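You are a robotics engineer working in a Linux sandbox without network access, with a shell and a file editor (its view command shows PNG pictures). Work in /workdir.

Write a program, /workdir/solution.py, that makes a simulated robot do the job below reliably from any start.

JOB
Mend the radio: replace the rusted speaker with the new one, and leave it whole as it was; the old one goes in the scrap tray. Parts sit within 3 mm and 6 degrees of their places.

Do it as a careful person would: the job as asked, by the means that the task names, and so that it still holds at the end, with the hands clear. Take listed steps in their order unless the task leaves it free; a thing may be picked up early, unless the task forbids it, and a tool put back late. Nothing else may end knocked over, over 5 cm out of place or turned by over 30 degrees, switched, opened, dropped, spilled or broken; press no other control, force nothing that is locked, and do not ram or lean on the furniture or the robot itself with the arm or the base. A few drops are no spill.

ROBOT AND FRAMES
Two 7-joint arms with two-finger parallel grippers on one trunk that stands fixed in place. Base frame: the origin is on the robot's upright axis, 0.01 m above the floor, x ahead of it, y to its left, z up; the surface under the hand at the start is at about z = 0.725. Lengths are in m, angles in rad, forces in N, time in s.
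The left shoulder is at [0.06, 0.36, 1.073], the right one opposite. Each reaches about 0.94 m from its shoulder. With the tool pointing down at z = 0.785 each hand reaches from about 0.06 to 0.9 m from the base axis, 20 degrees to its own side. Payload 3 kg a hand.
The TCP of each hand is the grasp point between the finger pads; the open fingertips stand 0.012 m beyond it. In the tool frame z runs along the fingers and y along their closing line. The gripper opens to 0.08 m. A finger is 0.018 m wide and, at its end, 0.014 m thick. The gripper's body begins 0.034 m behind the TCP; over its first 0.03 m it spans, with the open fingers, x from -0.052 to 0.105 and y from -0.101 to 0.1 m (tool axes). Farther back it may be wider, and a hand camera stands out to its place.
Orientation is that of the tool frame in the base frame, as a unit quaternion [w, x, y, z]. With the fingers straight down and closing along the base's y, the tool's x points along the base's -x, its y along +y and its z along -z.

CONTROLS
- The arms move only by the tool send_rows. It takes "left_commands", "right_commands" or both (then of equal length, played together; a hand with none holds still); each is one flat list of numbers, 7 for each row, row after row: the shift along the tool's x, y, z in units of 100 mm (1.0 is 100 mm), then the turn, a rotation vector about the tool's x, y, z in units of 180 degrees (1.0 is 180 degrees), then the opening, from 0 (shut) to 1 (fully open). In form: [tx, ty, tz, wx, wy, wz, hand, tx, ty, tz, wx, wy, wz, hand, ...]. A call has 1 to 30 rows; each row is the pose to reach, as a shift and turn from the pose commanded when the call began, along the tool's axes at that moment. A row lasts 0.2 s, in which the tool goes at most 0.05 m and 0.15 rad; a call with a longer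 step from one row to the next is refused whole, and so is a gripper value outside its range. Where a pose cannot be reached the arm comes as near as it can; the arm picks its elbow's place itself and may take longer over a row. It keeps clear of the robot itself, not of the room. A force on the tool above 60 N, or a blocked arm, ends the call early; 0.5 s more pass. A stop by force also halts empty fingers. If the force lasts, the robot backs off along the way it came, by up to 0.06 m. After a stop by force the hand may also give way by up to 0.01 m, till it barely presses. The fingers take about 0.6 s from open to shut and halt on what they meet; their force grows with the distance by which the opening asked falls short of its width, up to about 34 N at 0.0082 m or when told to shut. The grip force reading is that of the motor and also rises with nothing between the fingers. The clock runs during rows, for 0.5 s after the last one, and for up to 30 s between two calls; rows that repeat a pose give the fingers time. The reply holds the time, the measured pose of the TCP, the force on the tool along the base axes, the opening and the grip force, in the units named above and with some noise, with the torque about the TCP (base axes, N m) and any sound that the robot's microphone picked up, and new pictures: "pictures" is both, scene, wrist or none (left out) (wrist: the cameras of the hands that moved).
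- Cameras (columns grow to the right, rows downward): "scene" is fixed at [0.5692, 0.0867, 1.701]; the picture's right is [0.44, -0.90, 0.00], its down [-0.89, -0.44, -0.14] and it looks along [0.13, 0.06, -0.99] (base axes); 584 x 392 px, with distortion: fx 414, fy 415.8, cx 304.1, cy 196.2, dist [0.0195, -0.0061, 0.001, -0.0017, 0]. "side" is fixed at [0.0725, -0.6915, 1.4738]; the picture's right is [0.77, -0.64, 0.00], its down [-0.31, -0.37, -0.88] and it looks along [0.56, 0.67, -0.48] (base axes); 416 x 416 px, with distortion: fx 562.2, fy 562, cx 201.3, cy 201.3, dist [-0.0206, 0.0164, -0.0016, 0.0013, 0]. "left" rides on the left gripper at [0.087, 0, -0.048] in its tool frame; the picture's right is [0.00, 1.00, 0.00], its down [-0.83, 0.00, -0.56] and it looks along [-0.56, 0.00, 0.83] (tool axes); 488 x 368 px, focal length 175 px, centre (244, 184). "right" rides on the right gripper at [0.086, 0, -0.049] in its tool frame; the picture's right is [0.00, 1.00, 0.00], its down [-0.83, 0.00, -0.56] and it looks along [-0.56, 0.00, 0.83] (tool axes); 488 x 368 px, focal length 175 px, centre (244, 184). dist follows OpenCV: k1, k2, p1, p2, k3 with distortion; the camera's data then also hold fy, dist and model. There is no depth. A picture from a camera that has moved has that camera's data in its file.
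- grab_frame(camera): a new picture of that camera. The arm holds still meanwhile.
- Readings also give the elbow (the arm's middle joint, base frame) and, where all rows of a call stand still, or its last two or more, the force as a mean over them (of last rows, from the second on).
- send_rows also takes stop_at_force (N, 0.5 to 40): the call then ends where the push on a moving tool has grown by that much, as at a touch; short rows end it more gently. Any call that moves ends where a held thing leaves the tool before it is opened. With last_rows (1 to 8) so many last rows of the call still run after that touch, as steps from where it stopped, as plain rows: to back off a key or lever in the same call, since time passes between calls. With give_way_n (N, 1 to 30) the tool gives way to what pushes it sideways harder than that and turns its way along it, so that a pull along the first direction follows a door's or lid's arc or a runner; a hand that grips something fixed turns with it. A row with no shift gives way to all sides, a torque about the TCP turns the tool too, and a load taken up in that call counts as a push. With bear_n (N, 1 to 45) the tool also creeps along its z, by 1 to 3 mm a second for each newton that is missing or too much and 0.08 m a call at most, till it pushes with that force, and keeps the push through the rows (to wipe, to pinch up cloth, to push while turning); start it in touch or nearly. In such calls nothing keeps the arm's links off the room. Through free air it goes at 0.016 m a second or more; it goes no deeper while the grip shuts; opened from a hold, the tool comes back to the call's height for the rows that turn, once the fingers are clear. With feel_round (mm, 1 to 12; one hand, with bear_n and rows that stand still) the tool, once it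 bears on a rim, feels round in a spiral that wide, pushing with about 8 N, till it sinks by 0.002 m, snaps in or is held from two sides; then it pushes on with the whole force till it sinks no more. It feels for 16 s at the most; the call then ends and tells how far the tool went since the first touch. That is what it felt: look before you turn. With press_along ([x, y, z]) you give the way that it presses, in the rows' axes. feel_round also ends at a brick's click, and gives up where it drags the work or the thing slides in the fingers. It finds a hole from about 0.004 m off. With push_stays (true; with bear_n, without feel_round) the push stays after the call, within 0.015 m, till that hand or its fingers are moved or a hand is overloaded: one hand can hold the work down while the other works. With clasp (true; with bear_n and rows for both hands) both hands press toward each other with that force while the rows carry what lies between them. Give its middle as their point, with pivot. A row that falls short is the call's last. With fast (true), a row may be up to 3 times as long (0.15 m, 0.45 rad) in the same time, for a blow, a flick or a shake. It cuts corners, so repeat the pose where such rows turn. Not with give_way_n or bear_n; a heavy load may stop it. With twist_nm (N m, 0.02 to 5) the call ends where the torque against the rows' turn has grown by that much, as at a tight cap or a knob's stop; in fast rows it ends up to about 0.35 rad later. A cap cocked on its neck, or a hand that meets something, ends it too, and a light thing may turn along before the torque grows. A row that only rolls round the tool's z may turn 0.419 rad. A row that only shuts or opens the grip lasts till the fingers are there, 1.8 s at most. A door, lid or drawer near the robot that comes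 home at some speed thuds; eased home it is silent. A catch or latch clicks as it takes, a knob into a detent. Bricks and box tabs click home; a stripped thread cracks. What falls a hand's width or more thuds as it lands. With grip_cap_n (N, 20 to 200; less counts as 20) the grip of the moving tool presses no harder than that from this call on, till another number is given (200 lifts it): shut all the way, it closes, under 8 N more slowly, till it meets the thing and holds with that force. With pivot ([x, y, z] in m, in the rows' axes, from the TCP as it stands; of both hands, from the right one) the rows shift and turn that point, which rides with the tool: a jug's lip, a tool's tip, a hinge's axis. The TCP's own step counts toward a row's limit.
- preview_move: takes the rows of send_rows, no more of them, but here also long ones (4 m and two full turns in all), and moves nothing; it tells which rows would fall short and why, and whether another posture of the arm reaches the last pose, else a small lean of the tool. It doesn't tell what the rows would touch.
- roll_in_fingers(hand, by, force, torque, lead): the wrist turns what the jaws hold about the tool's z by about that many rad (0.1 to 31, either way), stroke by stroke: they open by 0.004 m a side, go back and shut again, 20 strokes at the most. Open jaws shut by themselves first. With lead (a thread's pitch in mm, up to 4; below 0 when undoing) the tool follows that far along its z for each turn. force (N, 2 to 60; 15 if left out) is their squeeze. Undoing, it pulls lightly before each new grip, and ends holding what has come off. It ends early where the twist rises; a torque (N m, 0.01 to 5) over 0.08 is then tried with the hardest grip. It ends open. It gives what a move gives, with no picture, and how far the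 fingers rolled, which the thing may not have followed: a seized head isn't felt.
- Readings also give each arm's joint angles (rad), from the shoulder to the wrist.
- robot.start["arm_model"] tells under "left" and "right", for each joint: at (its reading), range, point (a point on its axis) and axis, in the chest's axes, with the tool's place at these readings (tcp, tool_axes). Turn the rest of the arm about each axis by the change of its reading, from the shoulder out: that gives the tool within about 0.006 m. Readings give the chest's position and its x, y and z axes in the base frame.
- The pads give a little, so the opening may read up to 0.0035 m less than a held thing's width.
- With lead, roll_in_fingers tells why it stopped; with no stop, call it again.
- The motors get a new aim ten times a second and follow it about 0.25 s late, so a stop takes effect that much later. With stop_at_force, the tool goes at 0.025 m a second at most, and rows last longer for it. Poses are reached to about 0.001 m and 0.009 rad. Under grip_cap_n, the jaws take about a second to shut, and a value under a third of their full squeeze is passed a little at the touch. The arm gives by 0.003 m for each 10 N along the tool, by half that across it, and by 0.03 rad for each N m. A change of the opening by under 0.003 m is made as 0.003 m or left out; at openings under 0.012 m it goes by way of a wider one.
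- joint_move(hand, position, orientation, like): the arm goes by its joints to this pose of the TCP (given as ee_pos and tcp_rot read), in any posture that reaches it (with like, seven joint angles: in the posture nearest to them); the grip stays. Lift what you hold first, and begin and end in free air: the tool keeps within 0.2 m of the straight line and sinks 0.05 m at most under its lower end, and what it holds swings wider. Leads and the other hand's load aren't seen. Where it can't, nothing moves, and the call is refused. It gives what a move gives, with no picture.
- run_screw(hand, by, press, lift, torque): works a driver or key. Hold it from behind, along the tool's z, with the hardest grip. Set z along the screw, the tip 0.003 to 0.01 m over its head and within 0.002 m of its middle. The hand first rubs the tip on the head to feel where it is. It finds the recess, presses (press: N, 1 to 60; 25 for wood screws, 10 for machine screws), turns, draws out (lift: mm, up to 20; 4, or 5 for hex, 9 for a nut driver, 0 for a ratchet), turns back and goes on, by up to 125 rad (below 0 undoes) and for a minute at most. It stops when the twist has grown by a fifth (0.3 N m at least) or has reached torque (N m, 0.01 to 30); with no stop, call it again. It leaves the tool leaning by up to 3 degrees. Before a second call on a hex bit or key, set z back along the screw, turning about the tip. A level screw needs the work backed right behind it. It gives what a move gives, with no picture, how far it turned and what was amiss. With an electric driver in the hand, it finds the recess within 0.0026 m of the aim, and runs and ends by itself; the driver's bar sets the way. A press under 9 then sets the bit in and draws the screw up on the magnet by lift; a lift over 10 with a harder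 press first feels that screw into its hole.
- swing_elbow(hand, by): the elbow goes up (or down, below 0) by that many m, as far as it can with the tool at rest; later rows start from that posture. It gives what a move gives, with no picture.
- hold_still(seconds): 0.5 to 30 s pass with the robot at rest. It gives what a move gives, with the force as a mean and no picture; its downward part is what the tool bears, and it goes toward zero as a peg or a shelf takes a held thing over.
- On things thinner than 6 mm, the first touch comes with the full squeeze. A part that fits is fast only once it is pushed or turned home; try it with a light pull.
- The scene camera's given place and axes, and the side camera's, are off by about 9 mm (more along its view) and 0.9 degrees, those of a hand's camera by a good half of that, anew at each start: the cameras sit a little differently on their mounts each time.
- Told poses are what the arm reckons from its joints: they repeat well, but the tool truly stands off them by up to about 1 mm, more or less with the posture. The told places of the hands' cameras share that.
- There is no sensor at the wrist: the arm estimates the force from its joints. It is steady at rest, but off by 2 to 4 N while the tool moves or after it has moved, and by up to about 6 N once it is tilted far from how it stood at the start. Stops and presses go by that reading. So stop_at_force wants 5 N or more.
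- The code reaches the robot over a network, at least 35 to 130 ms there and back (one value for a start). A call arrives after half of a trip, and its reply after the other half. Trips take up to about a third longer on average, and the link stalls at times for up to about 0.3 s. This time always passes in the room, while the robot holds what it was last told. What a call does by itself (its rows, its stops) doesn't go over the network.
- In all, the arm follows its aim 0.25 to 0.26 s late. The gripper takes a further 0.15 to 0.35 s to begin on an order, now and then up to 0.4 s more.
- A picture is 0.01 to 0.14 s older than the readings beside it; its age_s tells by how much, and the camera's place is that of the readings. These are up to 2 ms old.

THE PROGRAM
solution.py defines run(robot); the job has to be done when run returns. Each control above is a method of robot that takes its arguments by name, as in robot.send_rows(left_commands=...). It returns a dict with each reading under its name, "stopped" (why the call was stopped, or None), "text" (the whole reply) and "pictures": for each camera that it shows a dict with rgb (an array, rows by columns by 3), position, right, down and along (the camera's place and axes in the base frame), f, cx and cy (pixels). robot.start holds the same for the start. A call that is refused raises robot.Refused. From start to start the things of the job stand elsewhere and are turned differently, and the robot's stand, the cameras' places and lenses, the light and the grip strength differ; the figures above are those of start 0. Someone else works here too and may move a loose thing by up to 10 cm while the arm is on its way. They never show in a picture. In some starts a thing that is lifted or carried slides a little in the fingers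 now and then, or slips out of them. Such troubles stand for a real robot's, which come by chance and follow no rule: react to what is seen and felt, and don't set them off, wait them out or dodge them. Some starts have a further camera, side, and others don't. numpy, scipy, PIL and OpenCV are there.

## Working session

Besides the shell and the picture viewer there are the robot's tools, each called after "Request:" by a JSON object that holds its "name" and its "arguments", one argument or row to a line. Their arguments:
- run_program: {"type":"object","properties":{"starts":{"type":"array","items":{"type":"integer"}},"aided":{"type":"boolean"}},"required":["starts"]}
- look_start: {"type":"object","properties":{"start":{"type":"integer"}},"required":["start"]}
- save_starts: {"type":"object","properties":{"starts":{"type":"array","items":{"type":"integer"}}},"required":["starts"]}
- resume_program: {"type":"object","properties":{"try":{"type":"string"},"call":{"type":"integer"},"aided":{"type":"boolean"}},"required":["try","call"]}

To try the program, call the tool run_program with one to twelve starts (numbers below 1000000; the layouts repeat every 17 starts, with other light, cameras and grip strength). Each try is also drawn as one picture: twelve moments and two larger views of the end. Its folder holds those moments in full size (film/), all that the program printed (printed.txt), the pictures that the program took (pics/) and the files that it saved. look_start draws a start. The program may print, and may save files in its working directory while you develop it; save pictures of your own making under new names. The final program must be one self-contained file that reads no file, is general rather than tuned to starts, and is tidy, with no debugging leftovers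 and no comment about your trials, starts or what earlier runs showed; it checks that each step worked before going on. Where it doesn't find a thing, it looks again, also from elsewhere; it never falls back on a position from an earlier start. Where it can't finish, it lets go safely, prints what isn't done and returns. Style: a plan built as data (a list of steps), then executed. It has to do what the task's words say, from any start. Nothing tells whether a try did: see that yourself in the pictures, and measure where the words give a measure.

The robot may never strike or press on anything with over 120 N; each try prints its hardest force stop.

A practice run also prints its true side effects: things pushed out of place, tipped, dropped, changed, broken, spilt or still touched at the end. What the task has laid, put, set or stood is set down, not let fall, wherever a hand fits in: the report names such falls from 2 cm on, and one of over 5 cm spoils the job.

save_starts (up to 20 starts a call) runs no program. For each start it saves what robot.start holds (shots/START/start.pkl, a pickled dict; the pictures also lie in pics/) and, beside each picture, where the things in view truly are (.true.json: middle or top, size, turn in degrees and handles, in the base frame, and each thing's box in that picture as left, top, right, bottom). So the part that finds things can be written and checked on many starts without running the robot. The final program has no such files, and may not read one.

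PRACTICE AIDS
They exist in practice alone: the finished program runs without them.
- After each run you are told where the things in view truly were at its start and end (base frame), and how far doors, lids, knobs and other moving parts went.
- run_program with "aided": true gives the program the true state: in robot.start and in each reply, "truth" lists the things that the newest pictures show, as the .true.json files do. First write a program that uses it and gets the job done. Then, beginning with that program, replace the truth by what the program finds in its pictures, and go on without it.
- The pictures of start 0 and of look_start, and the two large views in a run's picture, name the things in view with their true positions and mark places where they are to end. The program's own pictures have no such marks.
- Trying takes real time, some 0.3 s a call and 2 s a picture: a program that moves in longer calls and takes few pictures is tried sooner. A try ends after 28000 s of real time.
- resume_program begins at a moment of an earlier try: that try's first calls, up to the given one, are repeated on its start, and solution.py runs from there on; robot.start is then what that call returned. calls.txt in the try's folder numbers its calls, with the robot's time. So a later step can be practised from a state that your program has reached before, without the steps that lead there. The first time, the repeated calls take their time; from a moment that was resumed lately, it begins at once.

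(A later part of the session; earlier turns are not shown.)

```bash
cd /workdir; cat mk.sh; wc -l src/*; cat src/a_geom.py src/b_shapes.py
```

```text
#!/bin/bash
cat "$@" > /workdir/solution.py
   217 src/a_geom.py
   108 src/b_shapes.py
   292 src/c_vision.py
   147 src/d_arm.py
   403 src/e_bench.py
   163 src/e_search.py
    68 src/e_spinch.py
   715 src/f_job.py
  2113 total
import itertools
import re
from collections import Counter, namedtuple
from contextlib import suppress
from functools import lru_cache, reduce

import cv2
import numpy as np
from numpy.linalg import inv, norm
from scipy.spatial.transform import Rotation


# ---------------------------------------------------------------- geometry

def motion(steps):
    """Poses for shifts and rotation vectors, given as [..., 6]."""
    steps = np.asarray(steps, float)
    poses = np.zeros(steps.shape[:-1] + (4, 4))
    turns = Rotation.from_rotvec(steps[..., 3:].reshape(-1, 3), degrees=True)
    poses[..., :3, :3] = turns.as_matrix().reshape(steps.shape[:-1] + (3, 3))
    poses[..., :3, 3] = steps[..., :3]
    poses[..., 3, 3] = 1
    return poses


def steps_of(pose):
    turn = Rotation.from_matrix(pose[:3, :3]).as_rotvec(degrees=True)
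    return np.concatenate([pose[:3, 3], turn])


def at(x=0, y=0, z=0, yaw=0):
    return motion([x, y, z, 0, 0, yaw])


def raised(pose, height):
    return at(z=height) @ pose


def between(first, last, share):
    return first @ motion(share * steps_of(inv(first) @ last))


def level(pose, z):
    return at(*pose[:2, 3], z, yaw_of(pose))


def apart(first, last):
    """The distance and the angle between two poses."""
    steps = steps_of(inv(first) @ last)
    return norm(steps[:3]), norm(steps[3:])


def yaw_of(pose):
    return np.degrees(np.arctan2(-pose[0, 1], pose[1, 1]))


def tilt_of(pose):
    return np.degrees(np.arccos(np.clip(pose[2, 2], -1, 1)))


def wrap(angle, period=360):
    return (angle + period / 2) % period - period / 2


def carry(pose, points):
    return points @ np.swapaxes(pose[..., :3, :3], -1, -2) + pose[..., None, :3, 3]


def unit(vectors):
    return vectors / (norm(vectors, axis=-1, keepdims=True) + 1e-9)


def swing(first, last):
    """The shortest turn that takes one direction to another."""
    angle = np.degrees(np.arccos(np.clip(np.dot(first, last), -1, 1)))
    return motion([0, 0, 0, *angle * unit(np.cross(first, last))])


def pointing_down(yaw=0, lean=0):
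    """The tool's orientation; with a lean the wrist tips over toward the camera's side."""
    return at(yaw=yaw) @ motion([0, 0, 0, 0, 180 - lean, 0])


# ---------------------------------------------------------------- shapes

Solid = namedtuple('Solid', 'low high colour bevel round')
MIRRORING = ('silver', 'rust')  # of a thin metal plate, only the upper face stands out


def box(x, y, z, colour, bevel=0.0):
    """A block; an extent is a (from, to) pair or a half width."""
    spans = np.array([(-e, e) if np.isscalar(e) else e for e in (x, y, z)], float)
    return Solid(spans[:, 0], spans[:, 1], colour, bevel, False)


def drum(radius, z, colour, bevel=0.0):
    return box(radius, radius, z, colour, bevel)._replace(round=True)


def corners_of(block):
    return np.array(list(itertools.product(*zip(block.low, block.high))))


def edges_of(solid, spacing=2.5):
    """Points along a solid's edges, each with the normals of the two faces that meet there."""
    ends = {-1: solid.low, 1: solid.high}
    axes = np.eye(3)
    if solid.round:
        radius = solid.high[0]
        for angle in np.linspace(0, 2 * np.pi, int(9 * radius / spacing), endpoint=False):
            out = np.array([np.cos(angle), np.sin(angle), 0])
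            for side, end in ends.items():
                yield radius * out + end[2] * axes[2], out, side * axes[2]
        return
    for along, side_a, side_b in itertools.product(range(3), ends, ends):
        a, b = (along + 1) % 3, (along + 2) % 3
        first, last = solid.low[along] + solid.bevel + 1, solid.high[along] - solid.bevel - 1
        for place in np.linspace(first, last, max(0, int((last - first) / spacing + 1))):
            point = place * axes[along] + ends[side_a][a] * axes[a] + ends[side_b][b] * axes[b]
            yield point, side_a * axes[a], side_b * axes[b]


def enter(solid, origins, rays):
    """How far along each ray a solid begins, and when it passes each axis's face; x, y, z come first."""
    near, far = [], []
    if solid.round:
        a = rays[0] ** 2 + rays[1] ** 2 + 1e-12
        b = origins[0] * rays[0] + origins[1] * rays[1]
        square = b * b - a * (origins[0] ** 2 + origins[1] ** 2 - float(solid.high[0]) ** 2)
        half = np.sign(square) * np.sqrt(np.abs(square))
        near, far = [(-b - half) / a] * 2, [(half - b) / a] * 2
    for axis in range(len(near), 3):
        low, high = ((float(end[axis]) - origins[axis]) / (rays[axis] + 1e-12) for end in solid[:2])
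        near.append(np.minimum(low, high))
        far.append(np.maximum(low, high))
    start = reduce(np.maximum, near)
    return np.where((start < reduce(np.minimum, far)) & (start > 0), start, np.inf), near


class Shape:
    def __init__(self, *solids):
        self.solids = solids
        rows = [(*edge, [solid.bevel], solid.colour in MIRRORING and solid.high[2] - solid.low[2] < 5)
                for solid in solids for edge in edges_of(solid)]
        self.corner, self.face_a, self.face_b, self.bevel, self.sheet = map(np.array, zip(*rows))
        self.tangent = np.cross(self.face_a, self.face_b)
        self.low = np.min([solid.low for solid in solids], 0)
        self.high = np.max([solid.high for solid in solids], 0)
        self.colour, self.round = solids[0].colour, solids[0].round
        self.symmetric = np.allclose(sum(solid.low + solid.high for solid in solids)[:2], 0)


class Thing:
    """A shape that lies in the room, or rides on a carrier: an arm or another thing."""

    def __init__(self, shape, pose, scale=1.0, name=''):
        self.shape, self.offset, self.scale, self.name = shape, pose, scale, name
        self.carrier = None
        self.lost = False
        self.fallen = False  # no hand has taken it since it slipped
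        self.askew = False  # held, but not squarely in the left hand's plain grip
        self.sightings = []  # since it was last touched

    @property
    def pose(self):
        return self.carrier.pose @ self.offset if self.carrier else self.offset

    @property
    def size(self):
        return np.diag([self.scale] * 3 + [1])

    @property
    def frame(self):
        return self.pose @ self.size

    @property
    def middle(self):
        return at(*self.scale * (self.shape.low + self.shape.high) / 2)

    @property
    def radius(self):
        return self.scale * norm(self.shape.high - self.shape.low) / 2

    @property
    def points(self):
        return carry(self.frame, self.shape.corner[::3])

    def put(self, pose, carrier=None):
        self.carrier = carrier
        self.offset = inv(carrier.pose) @ pose if carrier else pose

    def touch(self):
        """Forgets the earlier pictures of it and of what it lies in."""
        self.sightings = []
        if isinstance(self.carrier, Thing):
            self.carrier.touch()

    def moved_to(self, pose):
        return Thing(self.shape, pose, self.scale, self.name)


def cast(eye, rays, things):
    """For each ray from the eye: how far off it meets a thing, and that face's colour and axis."""
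    reach = np.full(len(rays), 1e6)
    colour = np.full(len(rays), 'table', dtype='U8')
    face = np.full(len(rays), 2)
    for thing in things:
        back = inv(thing.frame)
        origin, local = back[:3, :3] @ eye + back[:3, 3], back[:3, :3] @ rays.T
        for solid in thing.shape.solids:
            start, faces = enter(solid, origin, local)
            nearer = np.flatnonzero(start < reach)
            reach[nearer], colour[nearer] = start[nearer], solid.colour
            face[nearer] = np.argmax([passed[nearer] for passed in faces], 0)
    return reach, colour, face


# The radio's frame: x across it, y toward the antenna, z up from under the middle of its cavity.
# These are its proportions; its size is measured.
HOUSING = Shape(
    box(30.5, 70.5, (0.5, 3), 'black'),
    box((-31.6, -30), (-71.4, 73), (0, 38.4), 'black', 1.2),
    box((30, 31.6), (-71.4, 73), (0, 38.4), 'black', 1.2),
    box(31.6, (-71.4, -70), (0, 38.4), 'black', 1.2),
    box(31.7, (69.7, 91.3), (0, 51.8), 'black', 3),
    box(5.8, (76.7, 84.6), (51.8, 59), 'black', 0.6),
    box((12.5, 24.7), (103, 178), (20.6, 32.8), 'black', 6),
    box((-27, -13), (84, 111), (19.7, 33.7), 'black', 7),
    box((-8.5, 4), (85, 110), (20.5, 33), 'black', 6),
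    box((-34.4, -31), (-0.1, 30), (24.6, 34.3), 'orange', 0.7),
    box(19.9, (18.3, 56), (6.4, 8.4), 'silver'),
    box((-31.7, -31.6), (-56.8, -15.5), (23.7, 33.2), 'silver'))
FITTINGS = Shape(  # inside the housing; they hardly show, but fingers would meet them
    box(22, (-53.3, -9.3), (3, 8), 'black'),
    *[box(30, y, (3, 17), 'black') for y in ((-70, -63.5), (63.5, 70))],
    *[box(x, y, (3, 31.8), 'black') for x in ((-30, -23.6), (23.6, 30)) for y in ((-70, -62), (62, 70))])
CLIP = Shape(
    box(13.05, (-55.7, 35.5), (0, 2.8), 'orange', 0.5),
    box(13.1, (35.5, 55.7), (0, 11.8), 'orange', 1),
    box(6.6, (40.8, 50.2), (-0.05, 0.05), 'any'))
BATTERY = Shape(
    box(28.6, 43.75, (1.7, 15.5), 'grey'),
    box(26.9, 42.05, (0, 17.2), 'grey'),
    box(3.8, (-33.5, -8.5), (17.1, 17.25), 'silver'))
CHASSIS = Shape(
    box(29.15, 68.8, (0, 3), 'silver', 0.4),
    box(14, (20.2, 57.2), (1, 20), 'silver', 1.5))
CAN = Shape(
    box(13.8, 16.9, (9, 10.8), 'brass'),
    *[box(x, 16.9, (0, 9.1), 'brass') for x in ((-13.8, -11.3), (11.3, 13.8))],
    *[box(13.8, y, (0, 9.1), 'brass') for y in ((-16.9, -14.4), (14.4, 16.9))],
    box(11.35, 14.45, (-0.05, 0.05), 'any'))
BOARD = Shape(
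    box(28.4, 61, (0, 2), 'green'),
    box(22.4, 68.2, (0, 2), 'green'),
    box(11.15, 14.3, (1, 10.7), 'black', 0.8),
    box((-12.3, -2.5), (-45.3, -35.7), (1.9, 2.05), 'black'),
    box((6.3, 14.5), (-46.3, -38.7), (1.9, 2.05), 'black'),
    box((-1.7, 12.7), (39.3, 53.2), (1.9, 2.05), 'black'))
RING = Shape(
    drum(20.4, (0, 1.8), 'silver', 0.3),
    drum(15.05, (1.8, 9.6), 'silver', 0.3),
    drum(11.7, (-0.05, 9.65), 'any'))
COLLAR = Shape(drum(15.05, (9.5, 9.6), 'silver', 0.3))  # the ring's upper edge
NEW_SPEAKER, OLD_SPEAKER = (Shape(drum(20.3, (0, 4), colour), drum(11, (4, 12.5), colour))
                            for colour in ('silver', 'rust'))
HOLDER = Shape(
    box(45.1, 107.3, (-8, 0), 'blue', 1),
    box((-44.5, -32.9), 50.4, (0, 13.9), 'blue', 1),
    box((32.9, 44.5), 50.4, (0, 13.9), 'blue', 1),
    box(25.3, (-84.5, -72.4), (0, 6.1), 'blue', 1),
    box(25.3, (92.4, 104.8), (0, 6.1), 'blue', 1),
    box(12.5, 130, (-7.9, -5), 'any'))

# One finger in the tool's frame, y counted from its pad: what it hides, and its sharp edges.
FINGER = Shape(
    box(10, (-1, 15.5), (-8, 10), 'hand'),
    box(10, (7, 22), (-15, -5), 'hand'),
    box(10, (10, 28), (-23, -14), 'hand'),
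    box(12, (6, 32), (-40, -22), 'hand'))
PALM = Shape(box(18, 100, (-70, -35), 'hand'))
FINGER_EDGES = [
    ((9, 9.1, -5), (9, 9.1, 7.5)), ((9, 14, -5), (9, 14, 7.5)), ((9, 1, 9), (9, 13, 9)),
    ((-9, 1, -5.9), (-9, 7, -5.9)), ((-7, 8.4, -5.9), (7, 8.4, -5.9)),
    ((9, 16.4, -8), (9, 25.1, -21)), ((-9, 8.6, -8), (-9, 15.35, -21))]
FINGER_WHITE = [(11.5, -3), (11.5, 0), (11.5, 3), (11.5, 6), (15, -10), (18, -14), (20, -17)]
CAMERA_PLACE, CAMERA_ELEVATION = np.array([87, 0, -48]), 56

TABLE_HEIGHT = 733  # a first guess
FARTHEST = 950  # no hand gets at what lies farther ahead
TRAY_FLOOR, TRAY_RIM, HOLDER_FLOOR = 4, 22, 8
LEDGE_DISTANCE = 32.2  # from the speaker's middle
LOOKOUTS = np.array([(740, 600), (750, 420), (750, 240), (740, 60), (700, -120)])


def tray_shape(a, b):
    walls = [(a, (b - 4, b)), (a, (-b, 4 - b)), ((a - 4, a), b), ((-a, 4 - a), b)]
    return Shape(box(a, b, (0, TRAY_FLOOR), 'red'), *[box(x, y, (0, TRAY_RIM), 'red') for x, y in walls])


# y: where along the thing; floor: the height on it that the fingertips stay above; yaw: the tool's.
Grip = namedtuple('Grip', 'y floor width yaw lean', defaults=(0,))
# A snap fit is pulled by one hand's grip while the other's fingers, so far apart, hold the radio down.
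Snap = namedtuple('Snap', 'puller pull down')
# home: y and z in the radio; entry: how far above that its guides begin;
# grips: the first is the one to fit it with; base: the loose part under it; hugs: it fits round that.
Part = namedtuple('Part', 'shape home entry grips snap base hugs', defaults=(None, None, False))

RADIO_GRIP = Grip(42, 23, 64, -90)
PARTS = {
    'clip': Part(CLIP, (35.3, 52), 7, [Grip(45.6, 3, 20.2, 0), Grip(45.6, 2, 26.2, -90)],
                 Snap('left', Grip(46, 1, 26.2, -90, 40), Grip(50, 38.4, 57, 90, 26))),
    'battery': Part(BATTERY, (-24.6, 34.7), 17, [Grip(0, 5, 58, -90)],
                    Snap('right', Grip(34, 4.7, 58, 90, 41), Grip(35, 51.8, 0, -90, 40))),
    'chassis': Part(CHASSIS, (0, 31.8), 7, [Grip(33, 7.2, 28, -90), Grip(38.7, 5, 37, 0)],
                    Snap('left', Grip(49, 7, 28, -90, 36), Grip(16.5, 38.4, 57, 90, 36)), base='can'),
    'can': Part(CAN, (0, 19), 9, [Grip(0, 2.5, 33.8, 0), Grip(0, 1, 27.6, -90)], base='board', hugs=True),
    'board': Part(BOARD, (0, 17), 22, [Grip(0, 3, 28.2, 0), Grip(0, 3, 22.3, -90)], base='ring'),
    'ring': Part(RING, (-31.3, 7), 9, [Grip(0, 1.8, 30, 0)], base='new speaker', hugs=True),
    'old speaker': Part(OLD_SPEAKER, (-31.3, 3), 5, [Grip(0, 4, 21.7, 0)]),
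    'new speaker': Part(NEW_SPEAKER, (-31.3, 3), 5, [Grip(0, 4, 21.7, 0)]),
}
SNAP_FITS = ['chassis', 'battery', 'clip']  # from the inside out
```

```bash
cd /workdir; cat src/c_vision.py
```

```text
# ---------------------------------------------------------------- vision

Outline = namedtuple('Outline', 'points tangents weights')
Patches = namedtuple('Patches', 'points colours weights')

# Hue and its tolerance, range of saturation, range of brightness; the fingers count as white.
COLOURS = {
    'table': (206, 26, (0.19, 0.52), (0.25, 0.9)),
    'blue': (222, 25, (0.5, 1), (0.15, 1)),
    'orange': (17, 15, (0.45, 1), (0.55, 2)),
    'red': (3, 21, (0.54, 1), (0.15, 0.75)),
    'rust': (17, 17.5, (0.3, 0.9), (0.08, 0.75)),
    'brass': (44, 16, (0.22, 0.8), (0.2, 2)),
    'shaded brass': (95, 70, (0.16, 1), (0.1, 2)),
    'green': (130, 38, (0.3, 1), (0.07, 1)),
    'silver': (0, 180, (0, 0.2), (0.48, 2)),
    'shaded silver': (0, 180, (0, 0.27), (0.33, 2)),
    'grey': (0, 180, (0, 0.17), (0.12, 0.75)),
    'black': (0, 180, (0, 0.35), (0, 0.45)),
    'any': (0, 180, (0, 1), (0, 2)),
}
LAYER = {colour: layer for layer, colour in enumerate(COLOURS)}


def outline(thing, eye, others=()):
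    """The edges of a thing that show from the eye, in the thing's own frame."""
    shape, frame = thing.shape, thing.frame
    sight = unit(carry(inv(frame), eye[None]) - shape.corner)
    shows_a, shows_b = ((face * sight).sum(1) > 0 for face in (shape.face_a, shape.face_b))
    outward = shape.face_a + shape.face_b
    across = unit(np.cross(shape.tangent, sight))
    across *= np.sign((across * outward).sum(1, keepdims=True) + 1e-9)
    bulge = np.where((shows_a & shows_b)[:, None], unit(outward), across)
    points = shape.corner + shape.bevel * (bulge - outward)

    distance = norm(carry(frame, shape.corner) - eye, axis=1)
    (reach_a, colour_a, axis_a), (reach_b, colour_b, axis_b) = (
        cast(eye, unit(carry(frame, shape.corner + side * across) - eye), [thing, *others])
        for side in (-0.04, 0.04))
    crease = (axis_a != axis_b) | (np.abs(reach_a - reach_b) > 1.5)
    weights = np.where(colour_a != colour_b, 1.0, 0.4 * crease)
    keep = (shows_a | shows_b) & (np.minimum(reach_a, reach_b) > distance - 0.8) & (weights > 0)
    keep &= ~shape.sheet | (outward[:, 2] * frame[2, 2] > 0)
    return Outline(points[keep], shape.tangent[keep], weights[keep])


def patches(thing, eye, others=()):
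    """Spots on a thing, which should have its colours, and spots round it, which should not."""
    shape = thing.shape
    spots = np.random.default_rng(0).uniform(shape.low - [7, 7, 0], shape.high + [7, 7, 0], (200, 3))
    sight = carry(thing.frame, spots) - eye
    reach, colours, _ = cast(eye, unit(sight), [thing])
    on = colours != 'table'
    reach, colours = np.where(on, reach, norm(sight, axis=1)), np.where(on, colours, shape.colour)
    shown = reach < cast(eye, unit(sight), others)[0] + 1
    weights = np.where(on, 1 / max((on & shown).sum(), 1), -0.5 / max((~on & shown).sum(), 1))
    points = carry(inv(thing.frame), eye + reach[:, None] * unit(sight))
    return Patches(points[shown], [LAYER[colour] for colour in colours[shown]], weights[shown])


def balanced(weights, normals):
    """Weights under which a long thing's ends count nearly as much as its sides."""
    alike = ((normals @ (normals.T * weights @ normals)) * normals).sum(1)
    return weights / np.sqrt(alike + 4)


def told_pose(picture):
    pose = np.eye(4)
    pose[:3] = np.transpose([picture[key] for key in ('right', 'down', 'along', 'position')])
    return motion(steps_of(pose) * [1000, 1000, 1000, 1, 1, 1])


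class Lens:
    """A hand camera: its told place on the tool, how far it is off that, and its white."""

    def __init__(self, mount):
        self.mount, self.error, self.white = mount, np.eye(4), np.full(3, 200.0)


class View:
    """One picture of a hand camera."""

    def __init__(self, picture, lens, hands=()):
        self.lens, self.hands, self.told = lens, list(hands), told_pose(picture)
        self.focal, self.centre = picture['f'], np.array([picture['cx'], picture['cy']]) - 0.5
        self.rgb = cv2.GaussianBlur(np.float32(picture['rgb'] * (200 / lens.white)), (0, 0), 0.6)

    @property
    def camera(self):
        return self.told @ self.lens.error

    @property
    def tool(self):
        return self.told @ inv(self.lens.mount)

    @property
    def eye(self):
        return self.camera[:3, 3]

    def pixels(self, points):
        """Where points of the camera's frame lie in the picture."""
        return self.centre + self.focal * points[..., :2] / np.maximum(points[..., 2:], 1)

    def project(self, points):
        return self.pixels(carry(inv(self.camera), points))

    def inside(self, pixels, margin=3):
        size = np.array(self.rgb.shape[1::-1])
        return ((pixels > margin) & (pixels < size - 1 - margin)).all(-1)

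    def trace(self, to_camera, edges):
        """The pixels of an outline and its normals there."""
        pixels = self.pixels(carry(to_camera, edges.points))
        along = unit(self.pixels(carry(to_camera, edges.points + 0.1 * edges.tangents)) - pixels)
        return pixels, along[..., ::-1] * [1, -1]

    def read(self, maps, layers, pixels):
        """Values of a stack of maps at pixels; outside the picture, those of its border."""
        column, row = np.moveaxis(np.clip(pixels + 0.5, 0, np.array(maps.shape[:0:-1]) - 1), -1, 0)
        return maps[layers, row.astype(int), column.astype(int)]

    @property
    @lru_cache(maxsize=4)
    def edge_maps(self):
        """For eight directions: how much each pixel looks like an edge with that normal."""
        soft = cv2.GaussianBlur(self.rgb, (0, 0), 0.68)
        down, right = np.gradient(soft, axis=(0, 1))
        slopes = np.array([norm(np.cos(a) * right + np.sin(a) * down, axis=2)
                           for a in np.arange(8) * np.pi / 8])
        clear = np.maximum(slopes - 1.5 * np.roll(slopes, 4, 0), 0)
        return np.array([cv2.GaussianBlur(layer / (layer + 5), (0, 0), 0.8) for layer in clear])

    def edges_at(self, pixels, normals):
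        layers = np.round(np.arctan2(normals[..., 1], normals[..., 0]) * 8 / np.pi).astype(int) % 8
        return self.read(self.edge_maps, layers, pixels)

    def edge_score(self, to_cameras, edges):
        """How well an outline lies on edges, for each of many similar frames."""
        normals = self.trace(to_cameras[len(to_cameras) // 2], edges)[1]
        pixels = self.pixels(carry(to_cameras, edges.points))
        weights = balanced(edges.weights, normals)
        return self.edges_at(pixels, normals) @ weights / max(weights.sum(), 2)

    @property
    @lru_cache(maxsize=5)
    def colour_maps(self):
        """For each colour: 1 where it shows, 0 where another does, a little where nothing does."""
        hue, saturation, value = cv2.split(cv2.cvtColor(self.rgb / 200, cv2.COLOR_RGB2HSV))
        maps = np.float32([(np.abs(wrap(hue - middle)) <= tolerance) & (pale <= saturation)
                           & (saturation <= rich) & (dark <= value) & (value <= bright)
                           for middle, tolerance, (pale, rich), (dark, bright) in COLOURS.values()])
        maps[[LAYER['black'], LAYER['shaded silver']]] *= 1 - maps[LAYER['table']]
        maps[LAYER['red']] *= self.rgb[..., 1] < 0.46 * self.rgb[..., 0]
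        maps[LAYER['rust']] *= 1 - maps[LAYER['red']]
        hidden = np.ones(hue.shape, np.uint8)
        hidden[1:-1, 1:-1] = 0
        for piece in self.hands[:3]:
            for solid in piece.shape.solids:
                corners = self.project(carry(piece.frame, corners_of(solid)))
                cv2.fillConvexPoly(hidden, cv2.convexHull(corners.astype(np.int32)), 1)
        maps[:, hidden > 0] = 0.3
        return maps

    def colour_at(self, colour, points):
        return self.read(self.colour_maps, LAYER[colour], self.project(points))

    def colour_score(self, to_cameras, spots):
        pixels = self.pixels(carry(to_cameras, spots.points))
        return self.read(self.colour_maps, spots.colours, pixels) @ spots.weights

    def nearest_edges(self, pixels, normals, reach):
        """How far along each normal the picture has an edge, and how clear that edge is."""
        if not len(pixels):
            return np.zeros((2, 0))
        offsets = np.arange(-reach - 1.25, reach + 1.3, 0.5)
        profile = 0
        for aside in (-1, 0, 1):
            start = pixels + aside * normals[:, ::-1] * [1, -1]
            spots = (start[:, None] + offsets[:, None] * normals[:, None]).astype(np.float32)
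            profile += cv2.remap(self.rgb, spots, None, cv2.INTER_CUBIC) / 3
        slope = norm(profile[:, 2:] - profile[:, :-2], axis=2)
        before, here, after = slope[:, :-2], slope[:, 1:-1], slope[:, 2:]
        places = offsets[2:-2] + 0.25 * (after - before) / np.maximum(2 * here - before - after, 1e-6)
        peak = (here >= before) & (here > after)
        merit = peak * np.sqrt(here) * np.exp(-0.5 * (offsets[2:-2] / (0.6 * reach)) ** 2)
        best = np.arange(len(pixels)), merit.argmax(1)
        clarity = peak[best] * np.clip((here[best] - 4) / 12, 0, 1) * self.inside(pixels)
        return np.where(peak[best], places[best], 0), clarity


def fit(sightings, to_cameras, spread, reaches=(3, 2.5, 2, 2, 1.5, 1.5)):
    """Parameters that lay outlines on the pictures' edges, and each outline's share that fits.

    sightings are (view, outline) pairs; to_cameras(parameters) gives the frame of each outline
    in its camera; spread tells how far from zero each parameter is likely to be.
    """
    spread = np.asarray(spread, float)
    free = np.flatnonzero(spread)
    values = np.zeros(len(spread))
    nudges = 1e-3 * np.diag(spread)[free]
    for reach in reaches:
        frames = zip(to_cameras(values), *(to_cameras(values + nudge) for nudge in nudges))
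        slopes, gaps, weights, shares = [], [], [], []
        for (view, edges), (frame, *nudged) in zip(sightings, frames):
            pixels, normals = view.trace(frame, edges)
            gap, clarity = view.nearest_edges(pixels, normals, reach)
            shifted = view.pixels(carry(np.array(nudged), edges.points))
            slopes.append(1e3 * ((shifted - pixels) * normals).sum(2).T)
            gaps.append(gap)
            weights.append(clarity * edges.weights)
            shown = balanced(edges.weights * view.inside(pixels), normals)
            shares.append(shown * clarity @ (np.abs(gap) < 1.2) / max(shown.sum(), 2.5))
        slope, gap, weight = map(np.concatenate, (slopes, gaps, weights))
        step = np.zeros(len(free))
        for _ in range(4):
            trust = weight / (1 + ((gap - slope @ step) / (0.5 * reach)) ** 2) ** 2
            step = np.linalg.solve(slope.T * trust @ slope + np.eye(len(free)),
                                   slope.T @ (trust * gap) - values[free] / spread[free])
        values[free] += step * spread[free]
    return values, shares


def lattice(*spans):
    """All motions with shifts and turns within these (range, step) pairs; None holds one still."""
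    axes = [np.arange(-(span[0] // span[1]), span[0] // span[1] + 1) * span[1] if span else [0]
            for span in spans]
    return motion(list(itertools.product(*axes)))


def in_batches(function, items):
    return np.concatenate([function(some) for some in np.array_split(items, len(items) // 2000 + 1)])


def finger_outline(width):
    points = np.concatenate([np.linspace(a, b, 12) for a, b in FINGER_EDGES]) + [0, width / 2, 0]
    tangents = np.repeat([unit(np.subtract(b, a)) for a, b in FINGER_EDGES], 12, 0)
    both = [np.concatenate([values, values * [1, -1, 1]]) for values in (points, tangents)]
    return Outline(*both, np.ones(2 * len(points)))


def scores(view, thing, others, poses):
    """How well a thing would match the picture at each of many poses near its own."""
    frames = inv(view.camera) @ poses @ inv(thing.pose) @ thing.frame
    edges, spots = outline(thing, view.eye, others), patches(thing, view.eye, others)
    edges = Outline(*(values[::len(values) // 150 + 1] for values in edges))
    return view.edge_score(frames, edges) + 0.6 * view.colour_score(frames, spots)


Match = namedtuple('Match', 'pose edges colours sighting')


def refine(view, thing, others, pivot, spread, earlier=()):
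    """Fits a thing's pose, turning it about the pivot, and tells how well it then matches."""
    sighting = view, outline(thing, view.eye, others)
    sightings = [sighting, *earlier]

    def to_cameras(steps):
        frame = pivot @ motion(steps) @ inv(pivot) @ thing.frame
        return [inv(seen.camera) @ frame for seen, _ in sightings]

    steps, shares = fit(sightings, to_cameras, spread)
    colours = view.colour_score(to_cameras(steps)[0], patches(thing, view.eye, others))
    return Match(pivot @ motion(steps) @ inv(pivot) @ thing.pose, shares[0], colours, sighting)


def match(view, thing, others, pivot, motions, spread, tries=1):
    """The best match of a thing among these motions about the pivot, refined."""
    poses = pivot @ motions @ inv(pivot) @ thing.pose
    merit, found = scores(view, thing, others, poses), []
    for _ in range(tries):
        best = merit.argmax()
        found.append(refine(view, thing.moved_to(poses[best]), others, pivot @ motions[best], spread))
        merit[norm(poses[:, :3, 3] - poses[best, :3, 3], axis=1) < 3.1] = -1
    return max(found, key=quality)


def quality(found):
    return found.edges + found.colours


def believable(found):
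    return found.edges > 0.33 and quality(found) > 0.9


def mistaken(view, thing, others):
    """Tells whether what was taken for the upright ring lacks its collar, as a speaker does."""
    if thing.shape is not RING or tilt_of(thing.pose) > 20:
        return False
    collar = Thing(COLLAR, thing.pose, thing.scale)
    return refine(view, collar, others, thing.pose, (0.5, 0.5, 0, 0, 0, 0)).edges < 0.7
```

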